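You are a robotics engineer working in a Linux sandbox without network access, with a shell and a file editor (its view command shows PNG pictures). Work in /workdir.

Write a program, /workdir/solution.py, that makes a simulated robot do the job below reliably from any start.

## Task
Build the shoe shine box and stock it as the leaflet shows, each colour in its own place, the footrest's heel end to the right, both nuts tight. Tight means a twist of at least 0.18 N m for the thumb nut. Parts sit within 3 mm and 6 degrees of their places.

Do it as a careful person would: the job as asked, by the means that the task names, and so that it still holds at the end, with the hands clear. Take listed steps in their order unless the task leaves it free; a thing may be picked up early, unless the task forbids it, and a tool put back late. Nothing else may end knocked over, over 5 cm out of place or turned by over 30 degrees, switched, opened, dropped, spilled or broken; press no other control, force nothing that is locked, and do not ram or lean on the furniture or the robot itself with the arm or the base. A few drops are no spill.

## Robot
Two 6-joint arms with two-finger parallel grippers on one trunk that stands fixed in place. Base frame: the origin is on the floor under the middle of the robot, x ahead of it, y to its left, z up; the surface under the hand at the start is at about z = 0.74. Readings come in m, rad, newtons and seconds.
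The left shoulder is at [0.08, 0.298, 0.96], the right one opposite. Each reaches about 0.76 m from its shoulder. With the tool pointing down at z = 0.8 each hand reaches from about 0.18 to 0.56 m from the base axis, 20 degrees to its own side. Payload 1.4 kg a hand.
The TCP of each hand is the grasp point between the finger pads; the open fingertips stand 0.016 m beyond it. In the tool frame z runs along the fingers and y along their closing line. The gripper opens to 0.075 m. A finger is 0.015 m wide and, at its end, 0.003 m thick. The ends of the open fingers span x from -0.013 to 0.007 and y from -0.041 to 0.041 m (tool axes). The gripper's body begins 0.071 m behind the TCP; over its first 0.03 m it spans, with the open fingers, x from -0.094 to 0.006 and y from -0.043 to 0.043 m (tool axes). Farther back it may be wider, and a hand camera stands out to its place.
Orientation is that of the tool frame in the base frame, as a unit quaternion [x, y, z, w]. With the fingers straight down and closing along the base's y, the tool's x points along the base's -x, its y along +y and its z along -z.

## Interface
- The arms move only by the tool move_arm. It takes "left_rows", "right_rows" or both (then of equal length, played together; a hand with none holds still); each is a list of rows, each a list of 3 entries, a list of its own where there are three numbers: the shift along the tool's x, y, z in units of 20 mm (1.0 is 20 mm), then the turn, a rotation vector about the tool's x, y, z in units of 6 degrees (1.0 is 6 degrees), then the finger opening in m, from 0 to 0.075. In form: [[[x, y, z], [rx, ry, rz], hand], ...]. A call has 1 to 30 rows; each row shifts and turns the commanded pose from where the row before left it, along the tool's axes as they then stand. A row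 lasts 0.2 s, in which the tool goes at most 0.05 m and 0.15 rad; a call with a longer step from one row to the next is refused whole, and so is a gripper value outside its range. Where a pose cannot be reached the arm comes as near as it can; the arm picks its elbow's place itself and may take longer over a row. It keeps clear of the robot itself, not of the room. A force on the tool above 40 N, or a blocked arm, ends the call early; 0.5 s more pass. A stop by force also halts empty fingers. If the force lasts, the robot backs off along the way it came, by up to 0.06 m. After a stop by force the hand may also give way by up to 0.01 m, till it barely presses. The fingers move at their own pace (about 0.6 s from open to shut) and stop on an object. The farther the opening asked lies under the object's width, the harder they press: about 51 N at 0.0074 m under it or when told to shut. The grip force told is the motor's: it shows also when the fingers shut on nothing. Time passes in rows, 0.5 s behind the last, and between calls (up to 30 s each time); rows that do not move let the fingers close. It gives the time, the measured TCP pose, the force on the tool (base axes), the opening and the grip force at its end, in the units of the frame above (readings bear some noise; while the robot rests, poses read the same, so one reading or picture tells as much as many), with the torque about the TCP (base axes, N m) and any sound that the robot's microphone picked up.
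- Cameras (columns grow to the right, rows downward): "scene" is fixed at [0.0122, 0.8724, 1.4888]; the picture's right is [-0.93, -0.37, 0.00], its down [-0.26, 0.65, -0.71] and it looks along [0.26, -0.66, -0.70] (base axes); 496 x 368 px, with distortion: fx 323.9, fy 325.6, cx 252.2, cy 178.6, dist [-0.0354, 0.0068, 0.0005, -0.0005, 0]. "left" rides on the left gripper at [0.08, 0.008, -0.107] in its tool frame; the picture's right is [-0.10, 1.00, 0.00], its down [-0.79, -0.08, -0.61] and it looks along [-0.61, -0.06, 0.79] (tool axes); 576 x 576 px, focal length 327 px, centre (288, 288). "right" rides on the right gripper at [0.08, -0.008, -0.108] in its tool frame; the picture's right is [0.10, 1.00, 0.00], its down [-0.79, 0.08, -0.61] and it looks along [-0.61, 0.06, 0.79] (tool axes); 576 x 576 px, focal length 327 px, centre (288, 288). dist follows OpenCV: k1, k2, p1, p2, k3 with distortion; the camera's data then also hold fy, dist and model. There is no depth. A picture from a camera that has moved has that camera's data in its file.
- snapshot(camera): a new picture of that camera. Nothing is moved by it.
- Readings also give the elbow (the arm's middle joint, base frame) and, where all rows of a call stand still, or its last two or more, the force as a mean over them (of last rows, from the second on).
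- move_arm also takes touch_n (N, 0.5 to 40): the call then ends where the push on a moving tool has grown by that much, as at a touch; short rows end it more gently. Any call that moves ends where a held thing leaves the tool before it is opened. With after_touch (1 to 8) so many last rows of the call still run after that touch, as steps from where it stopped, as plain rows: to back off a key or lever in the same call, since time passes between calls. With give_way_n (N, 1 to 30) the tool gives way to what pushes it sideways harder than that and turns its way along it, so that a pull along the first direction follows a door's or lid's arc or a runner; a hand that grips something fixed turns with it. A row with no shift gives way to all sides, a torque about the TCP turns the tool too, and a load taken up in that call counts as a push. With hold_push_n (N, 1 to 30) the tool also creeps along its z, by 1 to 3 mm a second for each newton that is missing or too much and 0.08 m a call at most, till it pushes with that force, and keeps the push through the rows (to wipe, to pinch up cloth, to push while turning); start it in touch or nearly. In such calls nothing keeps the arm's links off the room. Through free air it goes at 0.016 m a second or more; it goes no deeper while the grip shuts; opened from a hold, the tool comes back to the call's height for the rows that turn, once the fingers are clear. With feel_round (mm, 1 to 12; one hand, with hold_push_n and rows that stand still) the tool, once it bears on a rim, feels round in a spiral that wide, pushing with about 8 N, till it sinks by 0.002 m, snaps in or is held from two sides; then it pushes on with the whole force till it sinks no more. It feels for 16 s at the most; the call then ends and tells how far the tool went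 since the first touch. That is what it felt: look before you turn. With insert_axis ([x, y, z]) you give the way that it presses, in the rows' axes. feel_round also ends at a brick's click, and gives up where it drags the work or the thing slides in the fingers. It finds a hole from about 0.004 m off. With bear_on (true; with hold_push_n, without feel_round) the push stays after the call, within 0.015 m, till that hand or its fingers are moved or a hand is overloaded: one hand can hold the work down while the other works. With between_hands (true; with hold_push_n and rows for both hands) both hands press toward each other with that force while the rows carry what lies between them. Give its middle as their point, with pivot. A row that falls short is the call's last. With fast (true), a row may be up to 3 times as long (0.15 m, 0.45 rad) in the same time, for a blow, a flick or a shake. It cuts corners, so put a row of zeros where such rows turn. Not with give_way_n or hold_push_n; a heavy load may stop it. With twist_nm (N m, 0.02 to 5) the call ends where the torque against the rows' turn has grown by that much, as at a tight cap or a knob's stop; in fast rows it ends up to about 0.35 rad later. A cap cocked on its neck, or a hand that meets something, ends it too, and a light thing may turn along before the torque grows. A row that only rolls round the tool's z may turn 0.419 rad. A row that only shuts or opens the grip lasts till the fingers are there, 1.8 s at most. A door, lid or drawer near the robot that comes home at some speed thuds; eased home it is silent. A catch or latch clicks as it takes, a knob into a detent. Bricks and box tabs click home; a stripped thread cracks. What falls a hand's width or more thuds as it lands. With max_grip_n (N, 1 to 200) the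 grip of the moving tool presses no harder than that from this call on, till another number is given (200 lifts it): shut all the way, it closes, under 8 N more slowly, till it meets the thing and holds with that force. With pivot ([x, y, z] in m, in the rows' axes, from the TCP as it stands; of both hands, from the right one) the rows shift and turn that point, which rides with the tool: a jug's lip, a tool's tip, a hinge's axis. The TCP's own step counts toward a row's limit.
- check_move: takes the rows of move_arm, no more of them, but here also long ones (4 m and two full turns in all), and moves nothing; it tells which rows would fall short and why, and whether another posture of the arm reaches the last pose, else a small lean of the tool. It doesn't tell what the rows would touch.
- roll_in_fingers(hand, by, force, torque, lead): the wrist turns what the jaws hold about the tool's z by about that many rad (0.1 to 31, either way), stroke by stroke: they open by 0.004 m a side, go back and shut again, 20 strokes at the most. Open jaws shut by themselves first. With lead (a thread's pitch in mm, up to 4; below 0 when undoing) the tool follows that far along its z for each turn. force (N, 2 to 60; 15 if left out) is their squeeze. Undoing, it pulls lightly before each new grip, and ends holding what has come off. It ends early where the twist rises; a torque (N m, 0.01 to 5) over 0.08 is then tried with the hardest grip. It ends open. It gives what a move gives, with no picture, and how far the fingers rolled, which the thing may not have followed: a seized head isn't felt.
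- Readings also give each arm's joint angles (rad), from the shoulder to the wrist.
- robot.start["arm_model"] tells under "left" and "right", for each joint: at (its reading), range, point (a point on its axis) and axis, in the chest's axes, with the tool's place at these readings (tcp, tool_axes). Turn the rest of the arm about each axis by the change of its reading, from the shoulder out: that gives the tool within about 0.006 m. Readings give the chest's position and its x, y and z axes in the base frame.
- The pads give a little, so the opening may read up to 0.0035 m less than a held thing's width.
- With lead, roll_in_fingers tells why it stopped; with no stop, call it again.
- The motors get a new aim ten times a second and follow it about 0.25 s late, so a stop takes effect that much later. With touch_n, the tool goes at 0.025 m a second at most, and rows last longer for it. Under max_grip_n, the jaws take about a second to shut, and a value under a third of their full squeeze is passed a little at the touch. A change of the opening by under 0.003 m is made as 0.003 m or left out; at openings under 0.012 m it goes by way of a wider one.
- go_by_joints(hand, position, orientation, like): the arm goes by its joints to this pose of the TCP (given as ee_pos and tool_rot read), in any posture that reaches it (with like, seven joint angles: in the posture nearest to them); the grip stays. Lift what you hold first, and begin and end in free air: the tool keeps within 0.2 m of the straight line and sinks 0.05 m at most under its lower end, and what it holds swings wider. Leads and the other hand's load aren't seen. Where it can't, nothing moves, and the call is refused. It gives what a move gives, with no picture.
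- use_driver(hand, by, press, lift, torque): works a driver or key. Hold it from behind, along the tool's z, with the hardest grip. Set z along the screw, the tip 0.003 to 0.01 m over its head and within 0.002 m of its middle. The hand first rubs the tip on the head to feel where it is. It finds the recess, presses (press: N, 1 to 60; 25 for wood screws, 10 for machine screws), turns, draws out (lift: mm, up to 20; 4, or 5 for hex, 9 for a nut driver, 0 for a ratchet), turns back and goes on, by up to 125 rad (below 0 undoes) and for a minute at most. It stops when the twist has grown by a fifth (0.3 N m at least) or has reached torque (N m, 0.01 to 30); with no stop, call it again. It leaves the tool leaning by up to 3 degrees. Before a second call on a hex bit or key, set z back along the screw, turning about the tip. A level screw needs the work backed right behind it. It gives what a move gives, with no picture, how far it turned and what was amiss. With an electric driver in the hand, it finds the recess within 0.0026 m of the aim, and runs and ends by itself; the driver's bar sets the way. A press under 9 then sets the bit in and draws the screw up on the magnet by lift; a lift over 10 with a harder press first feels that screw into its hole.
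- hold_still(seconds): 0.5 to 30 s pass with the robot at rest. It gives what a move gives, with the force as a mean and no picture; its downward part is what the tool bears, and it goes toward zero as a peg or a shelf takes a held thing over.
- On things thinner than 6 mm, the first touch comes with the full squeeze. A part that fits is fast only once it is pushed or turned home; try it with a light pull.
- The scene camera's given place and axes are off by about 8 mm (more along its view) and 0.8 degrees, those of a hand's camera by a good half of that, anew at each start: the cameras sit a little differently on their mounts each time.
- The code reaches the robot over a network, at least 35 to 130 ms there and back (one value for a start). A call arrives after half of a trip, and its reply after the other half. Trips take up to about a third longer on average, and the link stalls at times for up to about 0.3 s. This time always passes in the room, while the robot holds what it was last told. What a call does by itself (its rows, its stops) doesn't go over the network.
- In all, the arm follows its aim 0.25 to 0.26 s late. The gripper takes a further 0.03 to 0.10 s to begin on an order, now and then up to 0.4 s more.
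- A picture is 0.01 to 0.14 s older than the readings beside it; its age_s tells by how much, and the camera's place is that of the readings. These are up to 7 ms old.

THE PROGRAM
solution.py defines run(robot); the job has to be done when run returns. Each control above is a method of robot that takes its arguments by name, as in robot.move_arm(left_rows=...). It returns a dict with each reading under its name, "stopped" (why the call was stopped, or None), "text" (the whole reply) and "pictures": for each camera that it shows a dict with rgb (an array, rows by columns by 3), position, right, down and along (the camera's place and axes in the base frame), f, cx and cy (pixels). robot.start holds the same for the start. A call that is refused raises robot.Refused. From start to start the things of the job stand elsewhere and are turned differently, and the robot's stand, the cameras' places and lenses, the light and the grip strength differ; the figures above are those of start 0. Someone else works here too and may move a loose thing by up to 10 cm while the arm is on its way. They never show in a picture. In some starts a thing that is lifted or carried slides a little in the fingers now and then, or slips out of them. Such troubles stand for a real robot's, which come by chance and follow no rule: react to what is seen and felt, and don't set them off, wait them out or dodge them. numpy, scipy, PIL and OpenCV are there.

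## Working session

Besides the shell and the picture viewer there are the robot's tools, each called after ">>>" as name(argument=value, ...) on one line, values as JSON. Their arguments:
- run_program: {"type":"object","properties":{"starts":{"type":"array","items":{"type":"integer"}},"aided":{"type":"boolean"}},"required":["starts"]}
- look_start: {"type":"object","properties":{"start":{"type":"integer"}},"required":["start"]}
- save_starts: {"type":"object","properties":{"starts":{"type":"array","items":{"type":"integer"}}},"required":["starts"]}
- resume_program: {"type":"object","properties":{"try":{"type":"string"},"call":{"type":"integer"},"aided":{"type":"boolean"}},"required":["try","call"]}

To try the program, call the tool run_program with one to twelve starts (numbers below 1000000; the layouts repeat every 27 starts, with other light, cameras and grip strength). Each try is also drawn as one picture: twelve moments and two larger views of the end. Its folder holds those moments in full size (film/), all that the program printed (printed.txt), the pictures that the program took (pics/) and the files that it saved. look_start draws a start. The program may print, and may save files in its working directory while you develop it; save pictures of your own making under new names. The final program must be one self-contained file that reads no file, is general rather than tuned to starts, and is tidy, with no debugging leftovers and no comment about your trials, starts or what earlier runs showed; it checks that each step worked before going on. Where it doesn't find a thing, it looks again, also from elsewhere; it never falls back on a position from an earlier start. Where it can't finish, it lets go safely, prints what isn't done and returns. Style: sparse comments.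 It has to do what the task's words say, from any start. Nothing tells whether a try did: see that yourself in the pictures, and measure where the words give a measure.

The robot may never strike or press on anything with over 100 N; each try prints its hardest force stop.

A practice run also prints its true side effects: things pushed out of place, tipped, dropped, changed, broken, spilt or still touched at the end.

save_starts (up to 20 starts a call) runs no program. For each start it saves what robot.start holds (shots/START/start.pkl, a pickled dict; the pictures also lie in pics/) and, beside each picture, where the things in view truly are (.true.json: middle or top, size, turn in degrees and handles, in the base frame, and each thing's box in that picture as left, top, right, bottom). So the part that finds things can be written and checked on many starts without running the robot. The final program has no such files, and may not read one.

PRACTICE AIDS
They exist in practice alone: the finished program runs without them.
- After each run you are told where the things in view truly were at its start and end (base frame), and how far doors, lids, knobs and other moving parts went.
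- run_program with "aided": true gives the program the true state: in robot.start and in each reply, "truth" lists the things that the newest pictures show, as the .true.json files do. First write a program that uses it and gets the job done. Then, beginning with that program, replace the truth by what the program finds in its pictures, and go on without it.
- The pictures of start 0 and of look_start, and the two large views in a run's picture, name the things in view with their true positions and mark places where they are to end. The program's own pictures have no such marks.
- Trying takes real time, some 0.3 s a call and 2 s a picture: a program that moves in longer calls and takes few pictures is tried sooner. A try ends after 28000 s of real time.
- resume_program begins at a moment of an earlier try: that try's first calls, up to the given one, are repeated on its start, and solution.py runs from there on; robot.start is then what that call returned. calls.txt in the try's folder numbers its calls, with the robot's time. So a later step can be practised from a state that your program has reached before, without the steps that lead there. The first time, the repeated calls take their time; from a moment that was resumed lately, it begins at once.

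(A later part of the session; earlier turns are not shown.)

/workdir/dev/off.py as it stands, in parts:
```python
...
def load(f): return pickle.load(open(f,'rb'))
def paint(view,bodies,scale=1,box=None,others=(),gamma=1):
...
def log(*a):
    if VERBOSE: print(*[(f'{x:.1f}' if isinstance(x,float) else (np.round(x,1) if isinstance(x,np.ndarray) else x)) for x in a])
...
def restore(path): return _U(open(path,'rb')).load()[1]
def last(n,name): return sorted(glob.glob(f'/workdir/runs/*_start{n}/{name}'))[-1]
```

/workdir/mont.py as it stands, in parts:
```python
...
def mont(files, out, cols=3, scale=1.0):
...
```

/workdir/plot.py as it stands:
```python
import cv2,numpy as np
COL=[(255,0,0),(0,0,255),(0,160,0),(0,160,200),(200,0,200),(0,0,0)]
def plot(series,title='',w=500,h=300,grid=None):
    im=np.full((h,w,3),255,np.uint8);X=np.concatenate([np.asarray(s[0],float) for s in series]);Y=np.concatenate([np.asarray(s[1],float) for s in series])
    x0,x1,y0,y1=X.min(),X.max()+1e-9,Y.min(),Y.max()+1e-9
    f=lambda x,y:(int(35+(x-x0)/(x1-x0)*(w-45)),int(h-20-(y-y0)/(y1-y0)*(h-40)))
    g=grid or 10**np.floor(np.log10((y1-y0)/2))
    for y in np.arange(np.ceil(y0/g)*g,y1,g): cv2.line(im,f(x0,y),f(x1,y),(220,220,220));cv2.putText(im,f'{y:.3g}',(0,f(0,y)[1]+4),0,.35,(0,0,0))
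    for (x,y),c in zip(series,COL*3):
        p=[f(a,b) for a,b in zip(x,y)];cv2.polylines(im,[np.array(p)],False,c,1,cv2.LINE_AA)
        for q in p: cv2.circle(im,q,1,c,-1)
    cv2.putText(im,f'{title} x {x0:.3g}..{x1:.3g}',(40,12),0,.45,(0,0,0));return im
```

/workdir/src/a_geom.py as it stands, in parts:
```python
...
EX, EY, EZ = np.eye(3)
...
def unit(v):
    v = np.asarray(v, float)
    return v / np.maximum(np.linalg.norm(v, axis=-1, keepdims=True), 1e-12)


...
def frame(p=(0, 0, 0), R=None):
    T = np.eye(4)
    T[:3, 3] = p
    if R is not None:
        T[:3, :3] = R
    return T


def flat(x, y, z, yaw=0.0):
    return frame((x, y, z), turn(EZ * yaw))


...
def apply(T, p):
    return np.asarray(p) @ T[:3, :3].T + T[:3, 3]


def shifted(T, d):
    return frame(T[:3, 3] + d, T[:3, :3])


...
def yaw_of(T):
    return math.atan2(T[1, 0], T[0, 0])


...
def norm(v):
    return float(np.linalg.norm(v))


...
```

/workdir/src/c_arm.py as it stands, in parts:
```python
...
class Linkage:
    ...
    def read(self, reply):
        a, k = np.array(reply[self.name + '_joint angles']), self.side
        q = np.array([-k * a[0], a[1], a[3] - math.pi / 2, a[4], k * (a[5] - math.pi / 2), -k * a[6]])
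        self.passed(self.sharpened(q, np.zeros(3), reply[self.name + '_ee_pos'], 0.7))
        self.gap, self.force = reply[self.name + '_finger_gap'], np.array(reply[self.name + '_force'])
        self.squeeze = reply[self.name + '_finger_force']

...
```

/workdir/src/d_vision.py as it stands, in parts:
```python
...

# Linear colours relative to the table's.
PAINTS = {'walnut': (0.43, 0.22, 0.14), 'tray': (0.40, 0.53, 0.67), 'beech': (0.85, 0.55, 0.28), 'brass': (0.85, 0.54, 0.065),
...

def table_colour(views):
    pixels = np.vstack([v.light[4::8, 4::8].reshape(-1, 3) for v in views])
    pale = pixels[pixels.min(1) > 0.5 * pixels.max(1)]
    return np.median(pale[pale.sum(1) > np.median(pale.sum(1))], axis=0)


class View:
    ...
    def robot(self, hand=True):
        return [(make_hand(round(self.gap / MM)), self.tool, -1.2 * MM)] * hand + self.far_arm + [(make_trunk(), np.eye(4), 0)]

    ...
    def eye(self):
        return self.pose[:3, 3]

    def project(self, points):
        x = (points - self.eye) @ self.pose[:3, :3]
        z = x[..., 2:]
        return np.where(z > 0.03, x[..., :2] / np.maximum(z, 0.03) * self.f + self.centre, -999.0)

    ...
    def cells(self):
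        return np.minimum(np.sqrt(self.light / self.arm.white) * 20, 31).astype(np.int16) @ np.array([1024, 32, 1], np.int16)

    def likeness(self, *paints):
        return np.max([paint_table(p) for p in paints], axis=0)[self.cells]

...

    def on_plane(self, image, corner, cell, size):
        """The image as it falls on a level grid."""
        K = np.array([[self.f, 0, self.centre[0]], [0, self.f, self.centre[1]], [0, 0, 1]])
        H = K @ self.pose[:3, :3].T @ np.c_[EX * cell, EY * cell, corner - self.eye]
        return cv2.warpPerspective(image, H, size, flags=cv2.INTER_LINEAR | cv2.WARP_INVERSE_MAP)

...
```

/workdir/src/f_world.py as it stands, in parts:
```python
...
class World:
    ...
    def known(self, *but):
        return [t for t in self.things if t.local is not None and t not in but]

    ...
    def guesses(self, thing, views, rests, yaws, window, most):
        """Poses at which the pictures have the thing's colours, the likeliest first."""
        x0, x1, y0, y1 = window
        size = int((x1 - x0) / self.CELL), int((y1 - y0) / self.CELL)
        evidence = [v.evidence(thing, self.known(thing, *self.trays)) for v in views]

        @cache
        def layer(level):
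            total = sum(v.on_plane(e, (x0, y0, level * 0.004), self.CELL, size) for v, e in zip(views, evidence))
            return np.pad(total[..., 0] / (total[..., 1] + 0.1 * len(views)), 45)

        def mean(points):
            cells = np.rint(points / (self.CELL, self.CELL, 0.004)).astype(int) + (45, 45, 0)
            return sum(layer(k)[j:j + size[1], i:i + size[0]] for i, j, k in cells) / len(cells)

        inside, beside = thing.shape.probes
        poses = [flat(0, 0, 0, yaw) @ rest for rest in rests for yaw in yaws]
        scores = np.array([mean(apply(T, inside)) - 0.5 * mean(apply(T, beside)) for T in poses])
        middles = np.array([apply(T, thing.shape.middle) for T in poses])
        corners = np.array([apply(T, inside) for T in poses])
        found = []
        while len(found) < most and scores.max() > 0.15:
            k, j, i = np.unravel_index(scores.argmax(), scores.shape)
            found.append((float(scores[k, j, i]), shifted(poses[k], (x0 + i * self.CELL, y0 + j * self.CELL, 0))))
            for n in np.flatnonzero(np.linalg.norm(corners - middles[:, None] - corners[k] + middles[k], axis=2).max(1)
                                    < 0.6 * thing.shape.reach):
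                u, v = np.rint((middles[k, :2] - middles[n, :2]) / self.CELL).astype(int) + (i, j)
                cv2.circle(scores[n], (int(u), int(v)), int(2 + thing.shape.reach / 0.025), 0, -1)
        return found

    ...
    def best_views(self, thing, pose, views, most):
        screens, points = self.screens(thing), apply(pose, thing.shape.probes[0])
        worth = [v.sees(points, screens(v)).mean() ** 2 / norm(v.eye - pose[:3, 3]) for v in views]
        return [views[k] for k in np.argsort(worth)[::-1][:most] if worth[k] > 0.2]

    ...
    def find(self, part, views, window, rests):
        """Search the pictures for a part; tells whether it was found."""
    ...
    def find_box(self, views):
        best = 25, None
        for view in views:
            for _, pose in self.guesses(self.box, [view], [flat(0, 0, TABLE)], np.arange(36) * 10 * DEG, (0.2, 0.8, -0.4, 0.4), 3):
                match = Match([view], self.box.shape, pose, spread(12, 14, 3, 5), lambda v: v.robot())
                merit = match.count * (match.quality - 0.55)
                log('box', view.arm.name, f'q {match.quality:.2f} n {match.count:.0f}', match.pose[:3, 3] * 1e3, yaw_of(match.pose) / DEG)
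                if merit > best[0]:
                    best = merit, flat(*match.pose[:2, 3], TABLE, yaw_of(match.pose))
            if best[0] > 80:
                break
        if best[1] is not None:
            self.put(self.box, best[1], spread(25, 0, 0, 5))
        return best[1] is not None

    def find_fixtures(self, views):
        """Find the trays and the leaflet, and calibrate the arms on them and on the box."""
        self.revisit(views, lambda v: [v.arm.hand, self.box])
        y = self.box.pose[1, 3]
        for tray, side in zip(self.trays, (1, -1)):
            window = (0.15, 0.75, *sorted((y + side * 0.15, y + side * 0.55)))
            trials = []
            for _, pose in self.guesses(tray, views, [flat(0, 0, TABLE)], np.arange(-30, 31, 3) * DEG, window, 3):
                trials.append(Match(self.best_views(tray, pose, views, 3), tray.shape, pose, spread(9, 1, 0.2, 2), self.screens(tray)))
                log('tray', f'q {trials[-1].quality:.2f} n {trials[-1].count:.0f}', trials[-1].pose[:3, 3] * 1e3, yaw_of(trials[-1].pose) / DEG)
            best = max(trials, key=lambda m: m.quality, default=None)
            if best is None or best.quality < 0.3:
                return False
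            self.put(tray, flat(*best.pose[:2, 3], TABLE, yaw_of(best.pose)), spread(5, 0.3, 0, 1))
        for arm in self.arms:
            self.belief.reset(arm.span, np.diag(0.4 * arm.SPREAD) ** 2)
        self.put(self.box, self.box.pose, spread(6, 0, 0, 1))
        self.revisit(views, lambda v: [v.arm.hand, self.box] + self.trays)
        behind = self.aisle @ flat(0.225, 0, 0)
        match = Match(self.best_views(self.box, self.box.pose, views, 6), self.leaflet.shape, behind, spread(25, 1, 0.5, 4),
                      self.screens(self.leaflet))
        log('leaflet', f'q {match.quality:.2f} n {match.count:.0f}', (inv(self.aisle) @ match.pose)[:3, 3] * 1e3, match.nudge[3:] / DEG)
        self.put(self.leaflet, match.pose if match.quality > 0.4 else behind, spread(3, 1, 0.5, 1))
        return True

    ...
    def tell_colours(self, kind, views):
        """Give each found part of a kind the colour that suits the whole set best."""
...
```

View /workdir/start0/pics/000_scene.png

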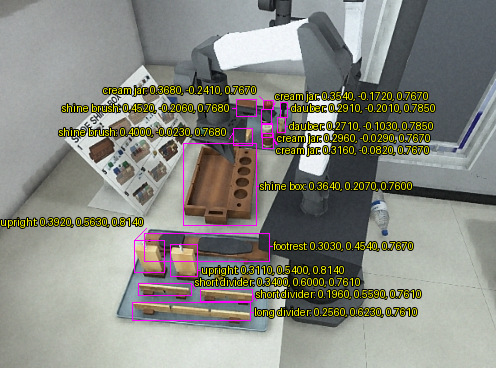

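```bash
cd /workdir; cat dev/d1.py dev/lab.py dev/lab2.py mont.py; ls runs runs/010_start0 tmp shots/0 shots/0/pics | head -120
```

```text
exec(open('/workdir/dev/off.py').read())
n=int(sys.argv[1]);R=f'/workdir/runs/007_start{n}/';rb=Fake(load(R+'start.pkl'));w=World(rb);views=[];truth={}
for h,a in zip(('left','right'),w.arms):
    for f in [f'ov_{h}{i}' for i in range(5)]+[f'cal_{h}{i}' for i in (2,9)]:
        d=load(R+f+'.pkl');rb.next=d
        for b in w.arms: b.read(d)
        views.append(w.picture(a))
        for t in d.get('truth',[]): truth[t['name'],tuple(t['centre'])]=t
    a.white=table_colour([v for v in views if v.arm is a]);print(a.white)
    w.belief.reset(a.hand.span,spread(.2,.2,.05,.05))
t0=time.time();w.find_box([views[i] for i in(3,10,4,11)]);w.find_fixtures(views);print(time.time()-t0)
y=w.aisle[1,3]
for p in w.parts: w.find(p,views,(.1,.9,y-.7,y+.7),[flat(0,0,.746 if p.kind!='footrest' else .752)])
for k in('brush','jar','carton','dauber'): w.tell_colours(k,views)
print(time.time()-t0)
for p in [w.box]+w.parts:
    if p.local is None: print(p.name,'MISSING');continue
    c=apply(p.pose,p.shape.middle);t=min(truth.values(),key=lambda t:norm(c-t['centre']));print(p.name,t['name'],(c-t['centre'])*1e3,round(wrap(yaw_of(p.pose)/DEG-t['yaw'],90),1))
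mont([paint(v,[(t.shape,t.pose) for t in w.known()],1,others=v.robot()) for v in [views[i] for i in(1,2,3,7,8,10)]],'/workdir/tmp/a.png',3,1)
exec(open('/workdir/dev/off.py').read())
VERBOSE=False
KIND={'shine brush':'brush','cream jar':'jar','lace box':'blue carton','wipes box':'green carton','cleaner flask':'flask','thumb nut':'nut'}
def labelled(n):
    job,views,truth=restore(last(n,'survey.pk'));seen=[];out=[]
    for t in truth.values():
        k=KIND.get(t['name'],t['name']);p=[p for p in job.parts if k in(p.kind,p.name) and p.local is None]
        if not p or any(norm(np.array(t['centre'])-c)<.005 for c in seen): continue
        seen.append(np.array(t['centre']));p=p[0];yaw=t['yaw']*DEG+(np.pi/2 if p.kind=='short divider' else 0)
        T=flat(*t['centre'][:2],t['foot_top_z'][0],0 if p.folds==24 else yaw);job.put(p,T,spread(1,1,1,1))
    for p in job.parts:
        if p.local is None: print('no truth',p.name);continue
        m=Match(job.best_views(p,p.pose,views,5),p.shape,p.pose,spread(4,2,1,0 if p.folds==24 else 1.5),job.screens(p));out.append(f'{p.kind[:4]} {m.quality:.2f}');p.local=m.pose
    print(n,*out)
    for k in('brush','jar','dauber'): job.tell_colours(k,views)
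    return job,views
if __name__=='__main__':
  for n in map(int,sys.argv[1:]):
    job,views=labelled(n);D={}
    for v in views:
        for t in job.known():
            for p,px in v.patches(t.shape,t.pose,[(s,P,-1*MM) for s,P,_ in job.screens(t)(v)]): D.setdefault(t.paint_of(p),[]).append(v.light[px]/v.arm.white)
        P=patch(job.aisle,-.17,.25,-.55,.55,.012);P[:,2]=TABLE;P=P[v.sees(P,[(s,P,-3*MM) for s,P,_ in job.screens(None)(v)])];u=v.project(P).astype(int);D.setdefault('table',[]).append(v.light[u[:,1],u[:,0]]/v.arm.white)
    pickle.dump(({k:np.vstack(x) for k,x in D.items()},[(p.name,p.kind,p.colour,p.pose) for p in job.parts if p.local is not None],[t.pose for t in [job.box]+job.trays]),open(f'/workdir/tmp/lab{n}.pkl','wb'))
exec(open('/workdir/dev/off.py').read())
def feat(c):
    l=np.log(c+.015);return np.stack([l.mean(-1),l[...,0]-l[...,2],l[...,1]-(l[...,0]+l[...,2])/2],-1)
Ds=[load(f)[0] for f in sorted(glob.glob('/workdir/tmp/lab*.pkl'))];ims=[];rng=np.random.default_rng(0)
from plot import COL
for k in Ds[0]:
    im=np.full((200,360,3),255,np.uint8)
    for D,c in zip(Ds,COL*5):
        f=feat(D[k]);f=f[rng.integers(len(f),size=900)]
        for j in(1,2):
            x=np.clip(90+180*(j-1)+f[:,j]*(32 if j==1 else 70),0,359).astype(int);y=np.clip(45-f[:,0]*35,0,199).astype(int);im[y,x]=c
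    for x in(90,270): cv2.line(im,(x,0),(x,200),(200,200,200))
    cv2.line(im,(0,45),(360,45),(200,200,200));cv2.putText(im,k,(2,12),0,.5,(0,0,0));cv2.rectangle(im,(0,0),(359,199),(0,0,0));ims.append(im)
mont(ims,'/workdir/tmp/a.png',4,1)
import sys, cv2, numpy as np
def mont(files, out, cols=3, scale=1.0):
    ims=[cv2.imread(f) if isinstance(f,str) else f for f in files]
    ims=[cv2.resize(i,None,fx=scale,fy=scale,interpolation=cv2.INTER_CUBIC if scale>1 else cv2.INTER_AREA) for i in ims]
    h=max(i.shape[0] for i in ims); w=max(i.shape[1] for i in ims)
    rows=(len(ims)+cols-1)//cols
    M=np.zeros((rows*h,cols*w,3),np.uint8)
    for k,i in enumerate(ims):
        M[(k//cols)*h:(k//cols)*h+i.shape[0],(k%cols)*w:(k%cols)*w+i.shape[1]]=i
    cv2.imwrite(out,M)
if __name__=='__main__':
    mont(sys.argv[4:],sys.argv[1],int(sys.argv[2]),float(sys.argv[3]))
runs:
003_start6
004_start0
005_start0
006_start0
007_start12
007_start7
007_start9
008_start7
009_start7
010_start0
010_start25
010_start26
010_start7
011_start7

runs/010_start0:
calls.txt
film
film.png
log.txt
pics
printed.txt
solution.py
survey.pk

shots/0:
pics
start.pkl

shots/0/pics:
000_left.json
000_left.png
000_left.true.json
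000_right.json
000_right.png
000_right.true.json
000_scene.json
000_scene.png
000_scene.true.json

tmp:
a.png
b.png
boxfit.pkl
c7.pkl
cal12.pkl
cal7.pkl
cal9.pkl
fingerviews.pkl
lab0.pkl
lab25.pkl
lab26.pkl
lab7.pkl
o1.txt
oth.png
ov7.png
p1.pkl
p1b.pkl
p2.pkl
p2b.pkl
```

```bash
cd /workdir; export OMP_NUM_THREADS=1 OPENBLAS_NUM_THREADS=1; cat > tmp/s.py <<'E'
exec(open('/workdir/dev/off.py').read())
job,views,truth=restore(last(int(sys.argv[1]),'survey.pk'))
mont([np.ascontiguousarray(v.rgb[::-1,::-1,::-1]) for v in views],'/workdir/tmp/a.png',4,.8)
E
python3 tmp/s.py 25
```

```text
(no output)
```

View /workdir/tmp/a.png

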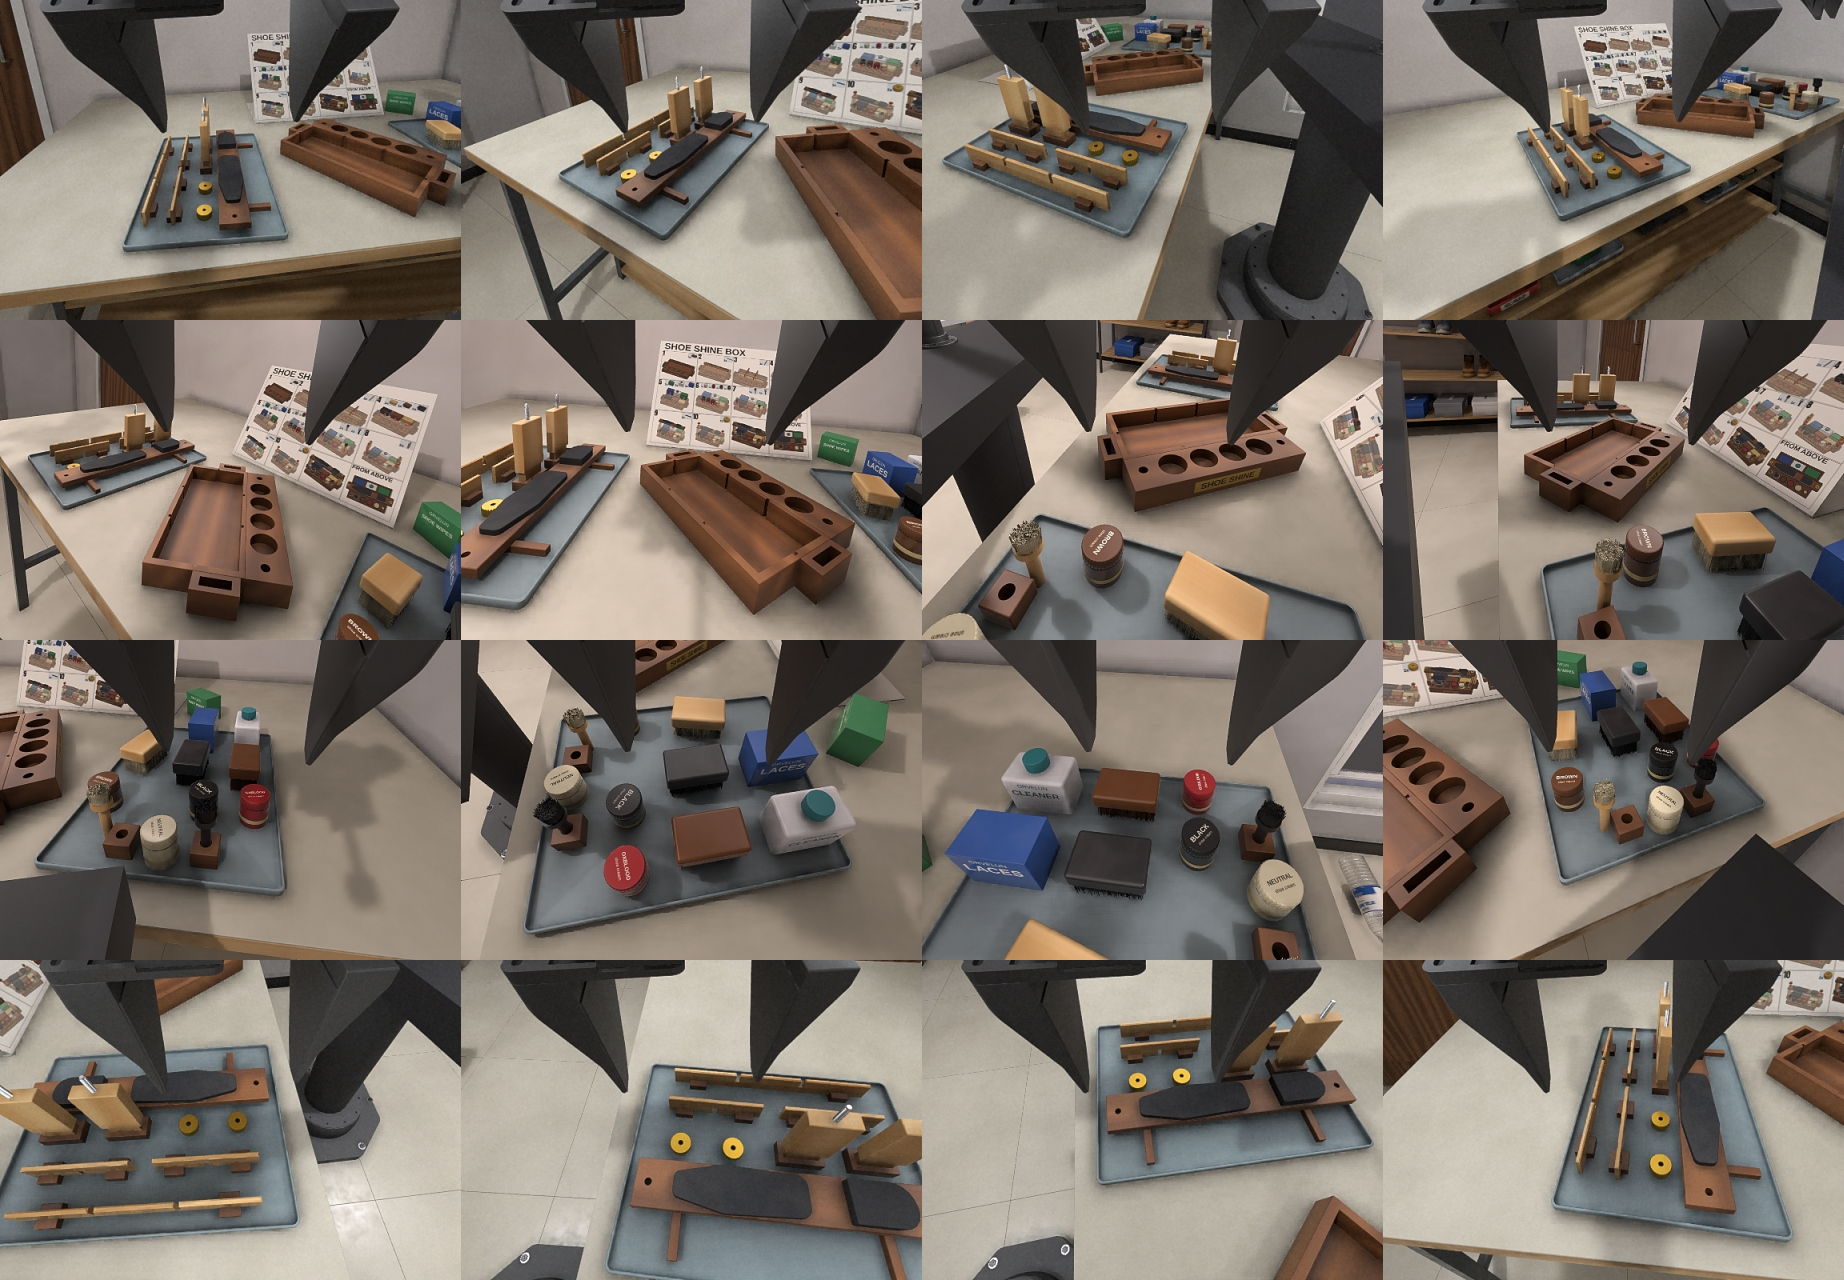

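```bash
cd /workdir; export OMP_NUM_THREADS=1 OPENBLAS_NUM_THREADS=1; python3 - <<'E'
import re
s=open('dev/lab.py').read()
s=s.replace("""    print(n,*out)
""","""    for p in job.parts:
        if p.local is None: job.find(p,views,(.1,.9,-.75,.75),[flat(0,0,.744)]);out.append(f'*{p.name} {p.local is not None}')
    print(n,*out)
""")
open('dev/lab.py','w').write(s)
E
(python3 dev/lab.py 0 7 & python3 dev/lab.py 25 26; wait) | grep -v "no truth"
cat > tmp/s.py <<'E'
exec(open('/workdir/dev/off.py').read())
def feat(c):
    l=np.log(c+.015);return np.stack([l.mean(-1),l[...,0]-l[...,2],l[...,1]-(l[...,0]+l[...,2])/2],-1)
Ds=[load(f)[0] for f in sorted(glob.glob('/workdir/tmp/lab*.pkl'))]
for k in sorted(set().union(*Ds)):
    f=np.vstack([feat(D[k]) for D in Ds if k in D]);m=np.median(f,0);u=unit(m[1:]) 
    a=f[:,1:]@u;b=f[:,1:]@[-u[1],u[0]]
    print(f'{k:9}',len(f),m,'L',np.percentile(f[:,0],[5,25,75,95]),'along',np.percentile(a,[5,25,75,95]),'x',np.percentile(b,[10,90]))
E
python3 tmp/s.py
```

```text
0 foot 0.77 brus 0.78 brus 0.75 brus 0.77 jar 0.66 jar 0.71 jar 0.76 jar 0.74 upri 0.78 upri 0.78 long 0.79 shor 0.82 shor 0.83 daub 0.67 daub 0.74 *flask True *blue carton True *green carton True *nut True *nut True
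7 foot 0.74 brus 0.68 brus 0.78 brus 0.66 cart 0.83 jar 0.55 jar 0.74 jar 0.61 jar 0.76 upri 0.72 upri 0.81 long 0.69 shor 0.74 shor 0.83 daub 0.48 daub 0.73 *flask True *green carton True *nut True *nut True
25 foot 0.71 brus 0.71 brus 0.64 brus 0.80 jar 0.63 jar 0.79 jar 0.64 jar 0.63 upri 0.69 upri 0.64 long 0.70 shor 0.66 shor 0.75 daub 0.51 daub 0.73 *flask True *blue carton True *green carton True *nut True *nut True
26 foot 0.76 brus 0.66 brus 0.74 brus 0.78 jar 0.65 jar 0.72 jar 0.67 jar 0.78 upri 0.70 upri 0.76 long 0.77 shor 0.76 shor 0.82 daub 0.69 daub 0.73 *flask True *blue carton True *green carton True *nut True *nut True
beech     31203 [-1.09  1.08  0.12] L [-2.42 -1.66 -0.39  0.15] along [0.54 0.92 1.22 1.36] x [-0.05  0.04]
black     15486 [-2.41 -0.14 -0.04] L [-3.66 -3.   -1.91 -0.8 ] along [-0.11  0.08  0.23  0.3 ] x [-0.05  0.05]
blue      7829 [-1.85 -1.62 -0.22] L [-3.17 -2.48 -1.34 -0.9 ] along [0.47 1.2  1.95 2.15] x [-0.07  0.07]
brass     9623 [-1.29  2.03  0.6 ] L [-2.8  -2.04 -0.62  0.31] along [0.64 1.56 2.47 2.66] x [-0.08  0.1 ]
chestnut  5411 [-1.84  1.31 -0.12] L [-3.03 -2.23 -1.42 -1.04] along [0.62 1.06 1.53 1.69] x [-0.08  0.07]
cream     4565 [0.28 0.19 0.07] L [-1.34 -0.11  0.53  0.7 ] along [-0.04  0.11  0.26  0.35] x [-0.02  0.03]
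green     8572 [-1.95 -0.49  0.9 ] L [-2.97 -2.48 -1.29 -0.67] along [0.4  0.79 1.14 1.26] x [-0.17  0.14]
mocha     4565 [-1.45  0.64 -0.11] L [-3.24 -2.31 -0.69  0.25] along [-0.01  0.34  1.01  1.42] x [-0.08  0.11]
oxblood   3318 [-1.57  1.56 -0.92] L [-2.76 -2.06 -1.12 -0.21] along [0.69 1.31 2.14 2.52] x [-0.08  0.06]
table     25934 [0.01 0.04 0.02] L [-0.95 -0.34  0.25  0.47] along [-0.02  0.02  0.07  0.13] x [-0.02  0.02]
teal      910 [-1.38 -1.56  0.55] L [-2.32 -1.73 -0.99 -0.49] along [0.39 1.27 1.84 2.07] x [-0.05  0.1 ]
tray      10622 [-1.04 -0.44  0.03] L [-2.31 -1.49 -0.63 -0.25] along [0.04 0.39 0.48 0.52] x [-0.04  0.02]
walnut    17703 [-1.74  1.06 -0.1 ] L [-3.38 -2.45 -1.11 -0.36] along [0.3  0.71 1.29 1.54] x [-0.08  0.08]
white     5495 [-0.25 -0.21 -0.05] L [-1.6  -0.82  0.19  0.62] along [0.1  0.17 0.25 0.32] x [-0.03  0.03]
```

```bash
cd /workdir; export OMP_NUM_THREADS=1 OPENBLAS_NUM_THREADS=1; python3 - <<'E'
s=open('src/d_vision.py').read()
a=s.index("# Linear colours relative");b=s.index("def table_colour")
s=s[:a]+'''# Colours as logarithms, relative to the table's: brightness, red over blue, and green over both.
PAINTS = {'table': (-0.1, 0.04, 0.02), 'tray': (-1.1, -0.44, 0.03), 'walnut': (-1.8, 1.06, -0.1), 'beech': (-1.05, 1.08, 0.12),
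          'brass': (-1.2, 2.03, 0.6), 'black': (-2.5, -0.14, -0.04), 'chestnut': (-1.8, 1.31, -0.12), 'mocha': (-1.6, 0.75, -0.11),
          'oxblood': (-1.55, 1.56, -0.92), 'cream': (0.2, 0.2, 0.07), 'white': (-0.25, -0.21, -0.05), 'teal': (-1.35, -1.56, 0.55),
          'green': (-1.9, -0.49, 0.9), 'blue': (-1.9, -1.62, -0.22)}
TONES = np.array([[1 / 3, 1, -0.5], [1 / 3, 0, 1], [1 / 3, -1, -0.5]], np.float32)
TONE_LOW, TONE_STEP, TONE_COUNT = np.array([-4.2, -2.6, -1.5]), np.array([0.3, 0.05, 0.025]), (20, 112, 120)


def bell(x, width):
    return np.exp(-0.5 * (x / width) ** 2) / width


@cache
def paint_density(paint):
    """How often a paint shows in each cell of colour, given shade and gloss."""
    cells = TONE_LOW + (np.indices(TONE_COUNT).reshape(3, -1).T + 0.5) * TONE_STEP
    bright, *hue = PAINTS[paint]
    full, way = norm(hue), unit(hue)
    along, across = cells[:, 1:] @ way, cells[:, 1:] @ (-way[1], way[0])
    faded = sum(w * bell(along - k * full, 0.07 + 0.11 * full) for k, w in ((0.35, 0.08), (0.7, 0.22), (1.1, 0.7)))
    return (bell(cells[:, 0] - bright, 0.85) * bell(across, 0.035 + 0.035 * full) * faded).astype(np.float32)


@cache
def paint_table(paint):
    """For each cell of colour, the chance that it is this paint rather than the background."""
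    rivals = sum(paint_density(p) * (0.5 if p in ('table', 'tray') else 0.06) for p in PAINTS if p != paint)
    return paint_density(paint) / (paint_density(paint) + rivals + 0.2)


'''+s[b:]
s=s.replace("""        return np.minimum(np.sqrt(self.light / self.arm.white) * 20, 31).astype(np.int16) @ np.array([1024, 32, 1], np.int16)
""","""        cell = ((np.log(self.light / self.arm.white + 0.015) @ TONES - TONE_LOW) / TONE_STEP).astype(np.int32)
        return np.ravel_multi_index(cell.transpose(2, 0, 1), TONE_COUNT, mode='clip').astype(np.int32)
""")
open('src/d_vision.py','w').write(s)
E
cat > tmp/s.py <<'E'
exec(open('/workdir/dev/off.py').read())
job,views,truth=restore(last(25,'survey.pk'));ims=[]
for i in (1,6,9):
    v=views[i];ims.append(np.ascontiguousarray(v.rgb[::-1,::-1,::-1]))
    for trio in (('walnut','beech','black'),('cream','white','tray'),('chestnut','mocha','brass')):
        ims.append((np.dstack([v.likeness(p) for p in trio])[::-1,::-1,::-1]*255).astype(np.uint8))
mont(ims,'/workdir/tmp/a.png',4,.7)
E
python3 tmp/s.py
```

```text
(no output)
```

View /workdir/tmp/a.png

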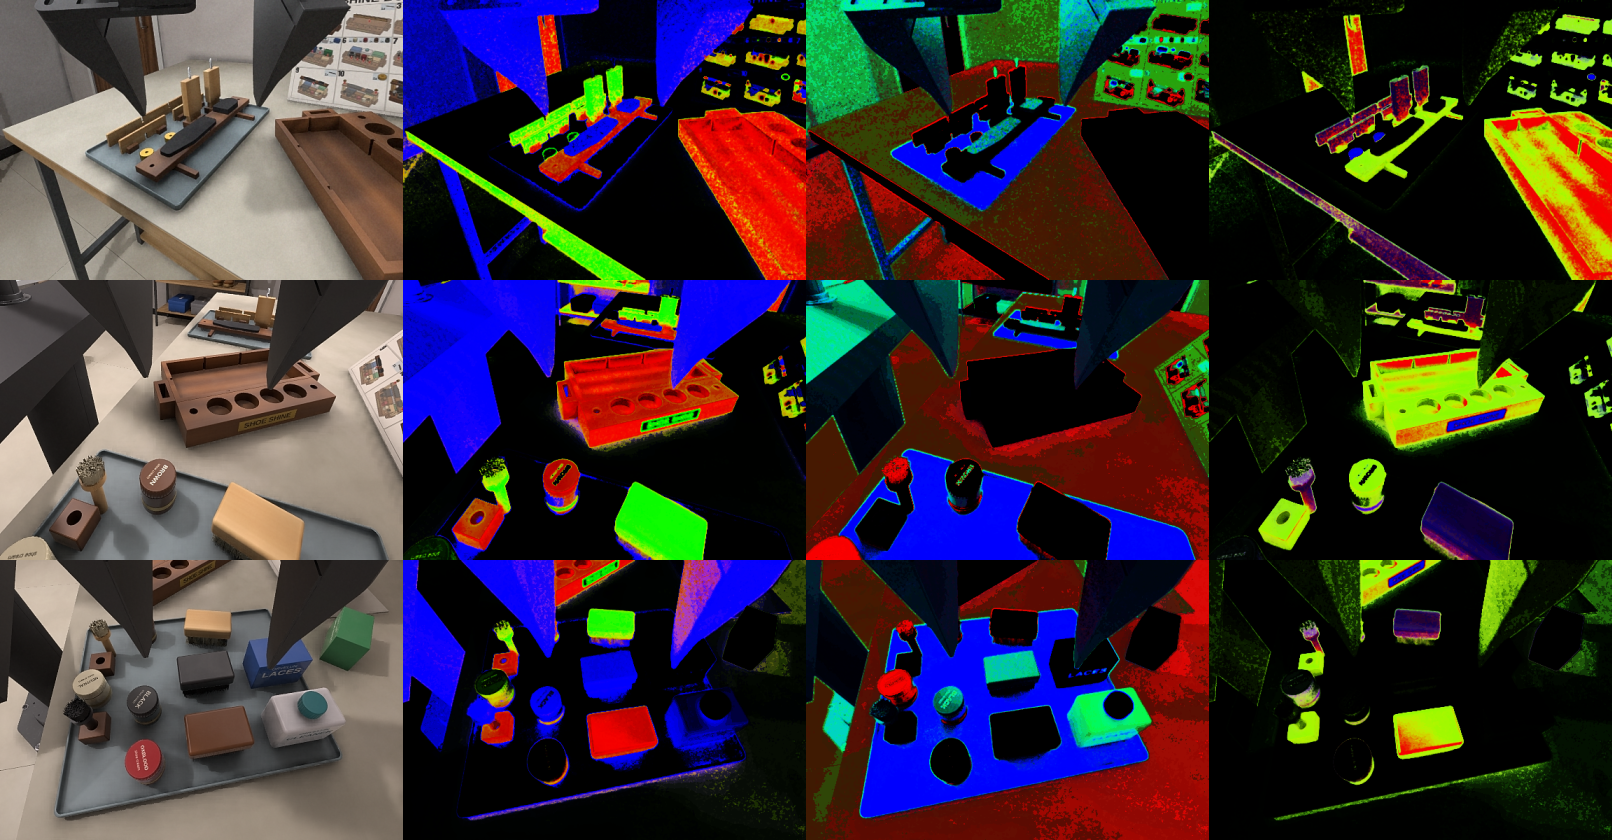

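```bash
cd /workdir; export OMP_NUM_THREADS=1 OPENBLAS_NUM_THREADS=1; python3 - <<'E'
s=open('src/d_vision.py').read()
s=s.replace('''    def on_plane(self, image, corner, cell, size):
        """The image as it falls on a level grid."""''','''    def on_plane(self, image, corner, cell, size):
        """The image as it falls on a grid in the xy plane of the corner's frame."""''')
s=s.replace("np.c_[EX * cell, EY * cell, corner - self.eye]","np.c_[corner[:3, :2] * cell, corner[:3, 3] - self.eye]")
open('src/d_vision.py','w').write(s)
s=open('src/f_world.py').read()
s=s.replace("""        x0, x1, y0, y1 = window
        size = int((x1 - x0) / self.CELL), int((y1 - y0) / self.CELL)
""","""        origin, x0, x1, y0, y1 = window
        corner = flat(*apply(origin, (x0, y0, 0))[:2], 0, yaw_of(origin))
        size = int((x1 - x0) / self.CELL), int((y1 - y0) / self.CELL)
""")
s=s.replace("v.on_plane(e, (x0, y0, level * 0.004), self.CELL, size)","v.on_plane(e, shifted(corner, level * 0.004 * EZ), self.CELL, size)")
s=s.replace("found.append((float(scores[k, j, i]), shifted(poses[k], (x0 + i * self.CELL, y0 + j * self.CELL, 0))))","found.append((float(scores[k, j, i]), corner @ shifted(poses[k], (i * self.CELL, j * self.CELL, 0))))")
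s=s.replace("(0.2, 0.8, -0.4, 0.4), 3)","(np.eye(4), 0.2, 0.8, -0.4, 0.4), 3)").replace("window = (0.15, 0.75,","window = (np.eye(4), 0.15, 0.75,")
open('src/f_world.py','w').write(s)
E
cat > dev/d2.py <<'E'
exec(open('/workdir/dev/off.py').read())
VERBOSE=len(sys.argv)>2 and sys.argv[2]=='v'
KIND={'shine brush':'brush','cream jar':'jar','lace box':'carton','wipes box':'carton','cleaner flask':'flask','thumb nut':'nut'}
for n in map(int,sys.argv[1].split(',')):
    job,views,truth=restore(last(n,'survey.pk'));t0=time.time()
    for p in job.parts: job.find(p,views,(job.aisle,-.19,.42,-.65,.65),[flat(0,0,.745 if p.kind!='footrest' else .752)])
    for k in('brush','jar','carton','dauber'): job.tell_colours(k,views)
    out=[]
    for p in job.parts:
        if p.local is None: out.append(p.name+' MISSING');continue
        c=apply(p.pose,p.shape.middle);ts=[t for t in truth.values() if KIND.get(t['name'],t['name'])==p.kind]
        if not ts or p.kind in('nut','carton'): continue
        t=min(ts,key=lambda t:norm(c-t['centre']));e=(c-t['centre'])*1e3
        if norm(e[:2])>5: out.append(f'{p.name} {e.round()}')
    print(n,f'{time.time()-t0:.0f}s',out)
    mont([paint(v,[(t.shape,t.pose) for t in job.known()],1,others=v.robot()) for v in [views[i] for i in(8,9,10,12,13,14)]],f'/workdir/tmp/d{n}.png',3,1)
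E
(python3 dev/d2.py 0,7 & python3 dev/d2.py 25,26; wait)
```

```text
0 24s ['footrest [-6. -3. -0.]', 'black brush [-7. -4. -0.]', 'brown brush [-8. -4.  1.]', 'natural brush [-6. -4. -1.]', 'black jar [-7. -5. -0.]', 'brown jar [-6. -4. -0.]', 'oxblood jar [-7. -4.  0.]', 'neutral jar [-6. -4. -0.]', 'upright [-7. -4.  0.]', 'upright [-6. -4.  0.]', 'long divider [  3. -47.   0.]', 'short divider [-17.  41.  -1.]', 'short divider [-72.  25.  -1.]', 'natural dauber [-7. -4. -0.]', 'black dauber [-7. -4. -0.]']
7 26s ['black brush [ 6.  2. -0.]', 'brown brush [ 8.  2. -1.]', 'natural brush [5. 2. 0.]', 'black jar [6. 1. 1.]', 'oxblood jar [8. 0. 0.]', 'neutral jar [6. 1. 0.]', 'upright [-5.  6. -1.]', 'upright [-5.  4.  1.]', 'long divider [-8.  4. -1.]', 'short divider [-8.  5.  2.]', 'short divider [-7.  3.  0.]', 'black dauber [438. 227.  -7.]']
25 36s ['black dauber [431. 104.  -8.]']
26 21s ['footrest [-3. 10.  1.]', 'black brush [12.  9. -0.]', 'brown brush [14.  9. -0.]', 'natural brush [10.  8.  0.]', 'black jar [13.  7.  1.]', 'brown jar [10.  7.  0.]', 'oxblood jar [15.  7.  1.]', 'neutral jar [12.  7.  0.]', 'upright [-5. 11.  1.]', 'upright [-5. 14.  0.]', 'long divider [-7. 10. -0.]', 'short divider [-6.  8.  0.]', 'short divider [-7. 12.  0.]', 'natural dauber [11.  6. -0.]', 'black dauber MISSING']
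```

```bash
cd /workdir; export OMP_NUM_THREADS=1 OPENBLAS_NUM_THREADS=1; sed -i 's/norm(e\[:2\])>5/norm(e[:2])>20/' dev/d2.py; (python3 dev/d2.py 0,7 v > tmp/o1.txt & python3 dev/d2.py 25,26 v > tmp/o2.txt; wait); grep -E "divider" tmp/o1.txt | head -22; grep -h "black dauber" tmp/o1.txt tmp/o2.txt; python3 -c "
import pickle,numpy as np
np.set_printoptions(precision=3,suppress=True)
for n in (0,7,25,26):
    print(n,[(a,T[:2,3]) for a,k,c,T in pickle.load(open(f'tmp/lab{n}.pkl','rb'))[1] if a=='black dauber' or n==0 and 'div' in a])"
```

```text
find long divider 0.44 q 0.74 n 882 tint 0.79 [259.2 575.8 745.9] 15.8
find short divider 0.45 q 0.76 n 525 tint 0.88 [178.8 599.8 745.2] 15.8
find short divider 0.41 q 0.68 n 467 tint 0.83 [319.9 639.9 744.5] 15.8
find short divider 0.40 q 0.69 n 450 tint 0.84 [298.1 633.8 744.7] 15.9
find short divider 0.38 q 0.63 n 446 tint 0.59 [351.2 649.5 744. ] 16.0
find short divider 0.35 q 0.68 n 465 tint 0.82 [319.7 639.8 744.5] -164.2
find short divider 0.33 q 0.73 n 454 tint 0.87 [267.9 625.3 744.9] 15.9
0 21s ['long divider [  3. -47.   0.]', 'short divider [-17.  41.  -1.]', 'short divider [-72.  25.  -1.]']
find long divider 0.56 q 0.73 n 1187 tint 0.93 [509.  442.6 744.9] -2.7
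find short divider 0.60 q 0.85 n 593 tint 0.93 [581.1 395.3 747.5] -2.7
find short divider 0.59 q 0.71 n 564 tint 0.94 [432.2 402.1 745.8] -2.8
find short divider 0.46 q 0.52 n 558 tint 0.75 [408.5 403.2 745.9] -2.8
find short divider 0.46 q 0.56 n 542 tint 0.76 [458.6 400.4 745.9] -2.6
find short divider 0.45 q 0.75 n 572 tint 0.94 [431.8 401.9 746.1] 177.2
find black dauber 0.42 q 0.64 n 169 tint 0.68 [ 284.2 -204.4  745.8] 13.8
find black dauber 0.32 q 0.34 n 133 tint 0.60 [119.9 423.2 745. ] 13.8
find black dauber 0.30 q 0.31 n 139 tint 0.61 [111.1 423.2 744.4] 13.8
find black dauber 0.30 q 0.16 n 103 tint 0.84 [134.3 396.6 741.3] 13.8
find black dauber 0.28 q 0.28 n 113 tint 0.53 [141.9 416.4 737.1] 13.8
find black dauber 0.26 q 0.27 n 126 tint 0.59 [152.8 390.6 748. ] 13.8
find black dauber 0.40 q 0.52 n 188 tint 0.64 [ 252.  -362.3  747.3] -5.8
find black dauber 0.23 q 0.57 n 132 tint 0.57 [709.6  -3.3 737. ] -5.8
find black dauber 0.21 q 0.52 n 189 tint 0.64 [ 252.1 -362.8  747.1] -5.8
find black dauber 0.16 q 0.56 n 139 tint 0.55 [708.8  -2.7 737.6] -5.8
7 27s ['black dauber [438. 227.  -7.]']
find black dauber 0.39 q 0.45 n 215 tint 0.62 [ 244.5 -496.8  746.3] -16.2
find black dauber 0.26 q 0.61 n 154 tint 0.56 [ 724.1 -272.5  736.1] -16.2
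find black dauber 0.24 q 0.27 n 303 tint 0.23 [ 214.1 -422.7  752.9] -16.2
find black dauber 0.22 q 0.19 n 293 tint 0.32 [ 196.9 -469.4  745.8] -16.2
find black dauber 0.21 q 0.47 n 220 tint 0.60 [ 245.9 -498.4  746. ] -16.2
25 35s ['black dauber [431. 104.  -8.]']
find black dauber 0.16 q 0.20 n 252 tint 0.23 [ 857.  -778.2  742.4] -4.1
find black dauber 0.16 q 0.40 n 303 tint 0.19 [ 713.9 -319.7  743.6] -4.1
26 21s ['black dauber MISSING']
0 [('long divider', array([0.249, 0.62 ])), ('short divider', array([0.189, 0.556])), ('short divider', array([0.334, 0.597])), ('black dauber', array([ 0.284, -0.204]))]
7 [('black dauber', array([ 0.252, -0.363]))]
25 [('black dauber', array([ 0.245, -0.498]))]
26 [('black dauber', array([ 0.329, -0.495]))]
```

```bash
cd /workdir; export OMP_NUM_THREADS=1 OPENBLAS_NUM_THREADS=1; cat > tmp/s.py <<'E'
exec(open('/workdir/dev/off.py').read())
ims=[]
for n in (26,7):
  job,views,truth=restore(last(n,'survey.pk'));L=load(f'/workdir/tmp/lab{n}.pkl')[1]
  for name in('black dauber','natural dauber'):
    T=[T for a,k,c,T in L if a==name][0];p=job.parts[-1]
    for v in job.best_views(p,T,views,4):
        u=v.project(apply(T,(0,0,.045))).astype(int);im=paint(v,[(p.shape,T)],3);H,W=im.shape[:2];x,y=W-u[0]*3,H-u[1]*3
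        raw=np.ascontiguousarray(cv2.resize(v.rgb,None,fx=3,fy=3,interpolation=cv2.INTER_CUBIC)[::-1,::-1,::-1])
        ims+=[cv2.getRectSubPix(a,(200,240),(float(x),float(y))) for a in(raw,im)]
mont(ims,'/workdir/tmp/a.png',8,1)
E
python3 tmp/s.py
```

```text
(no output)
```

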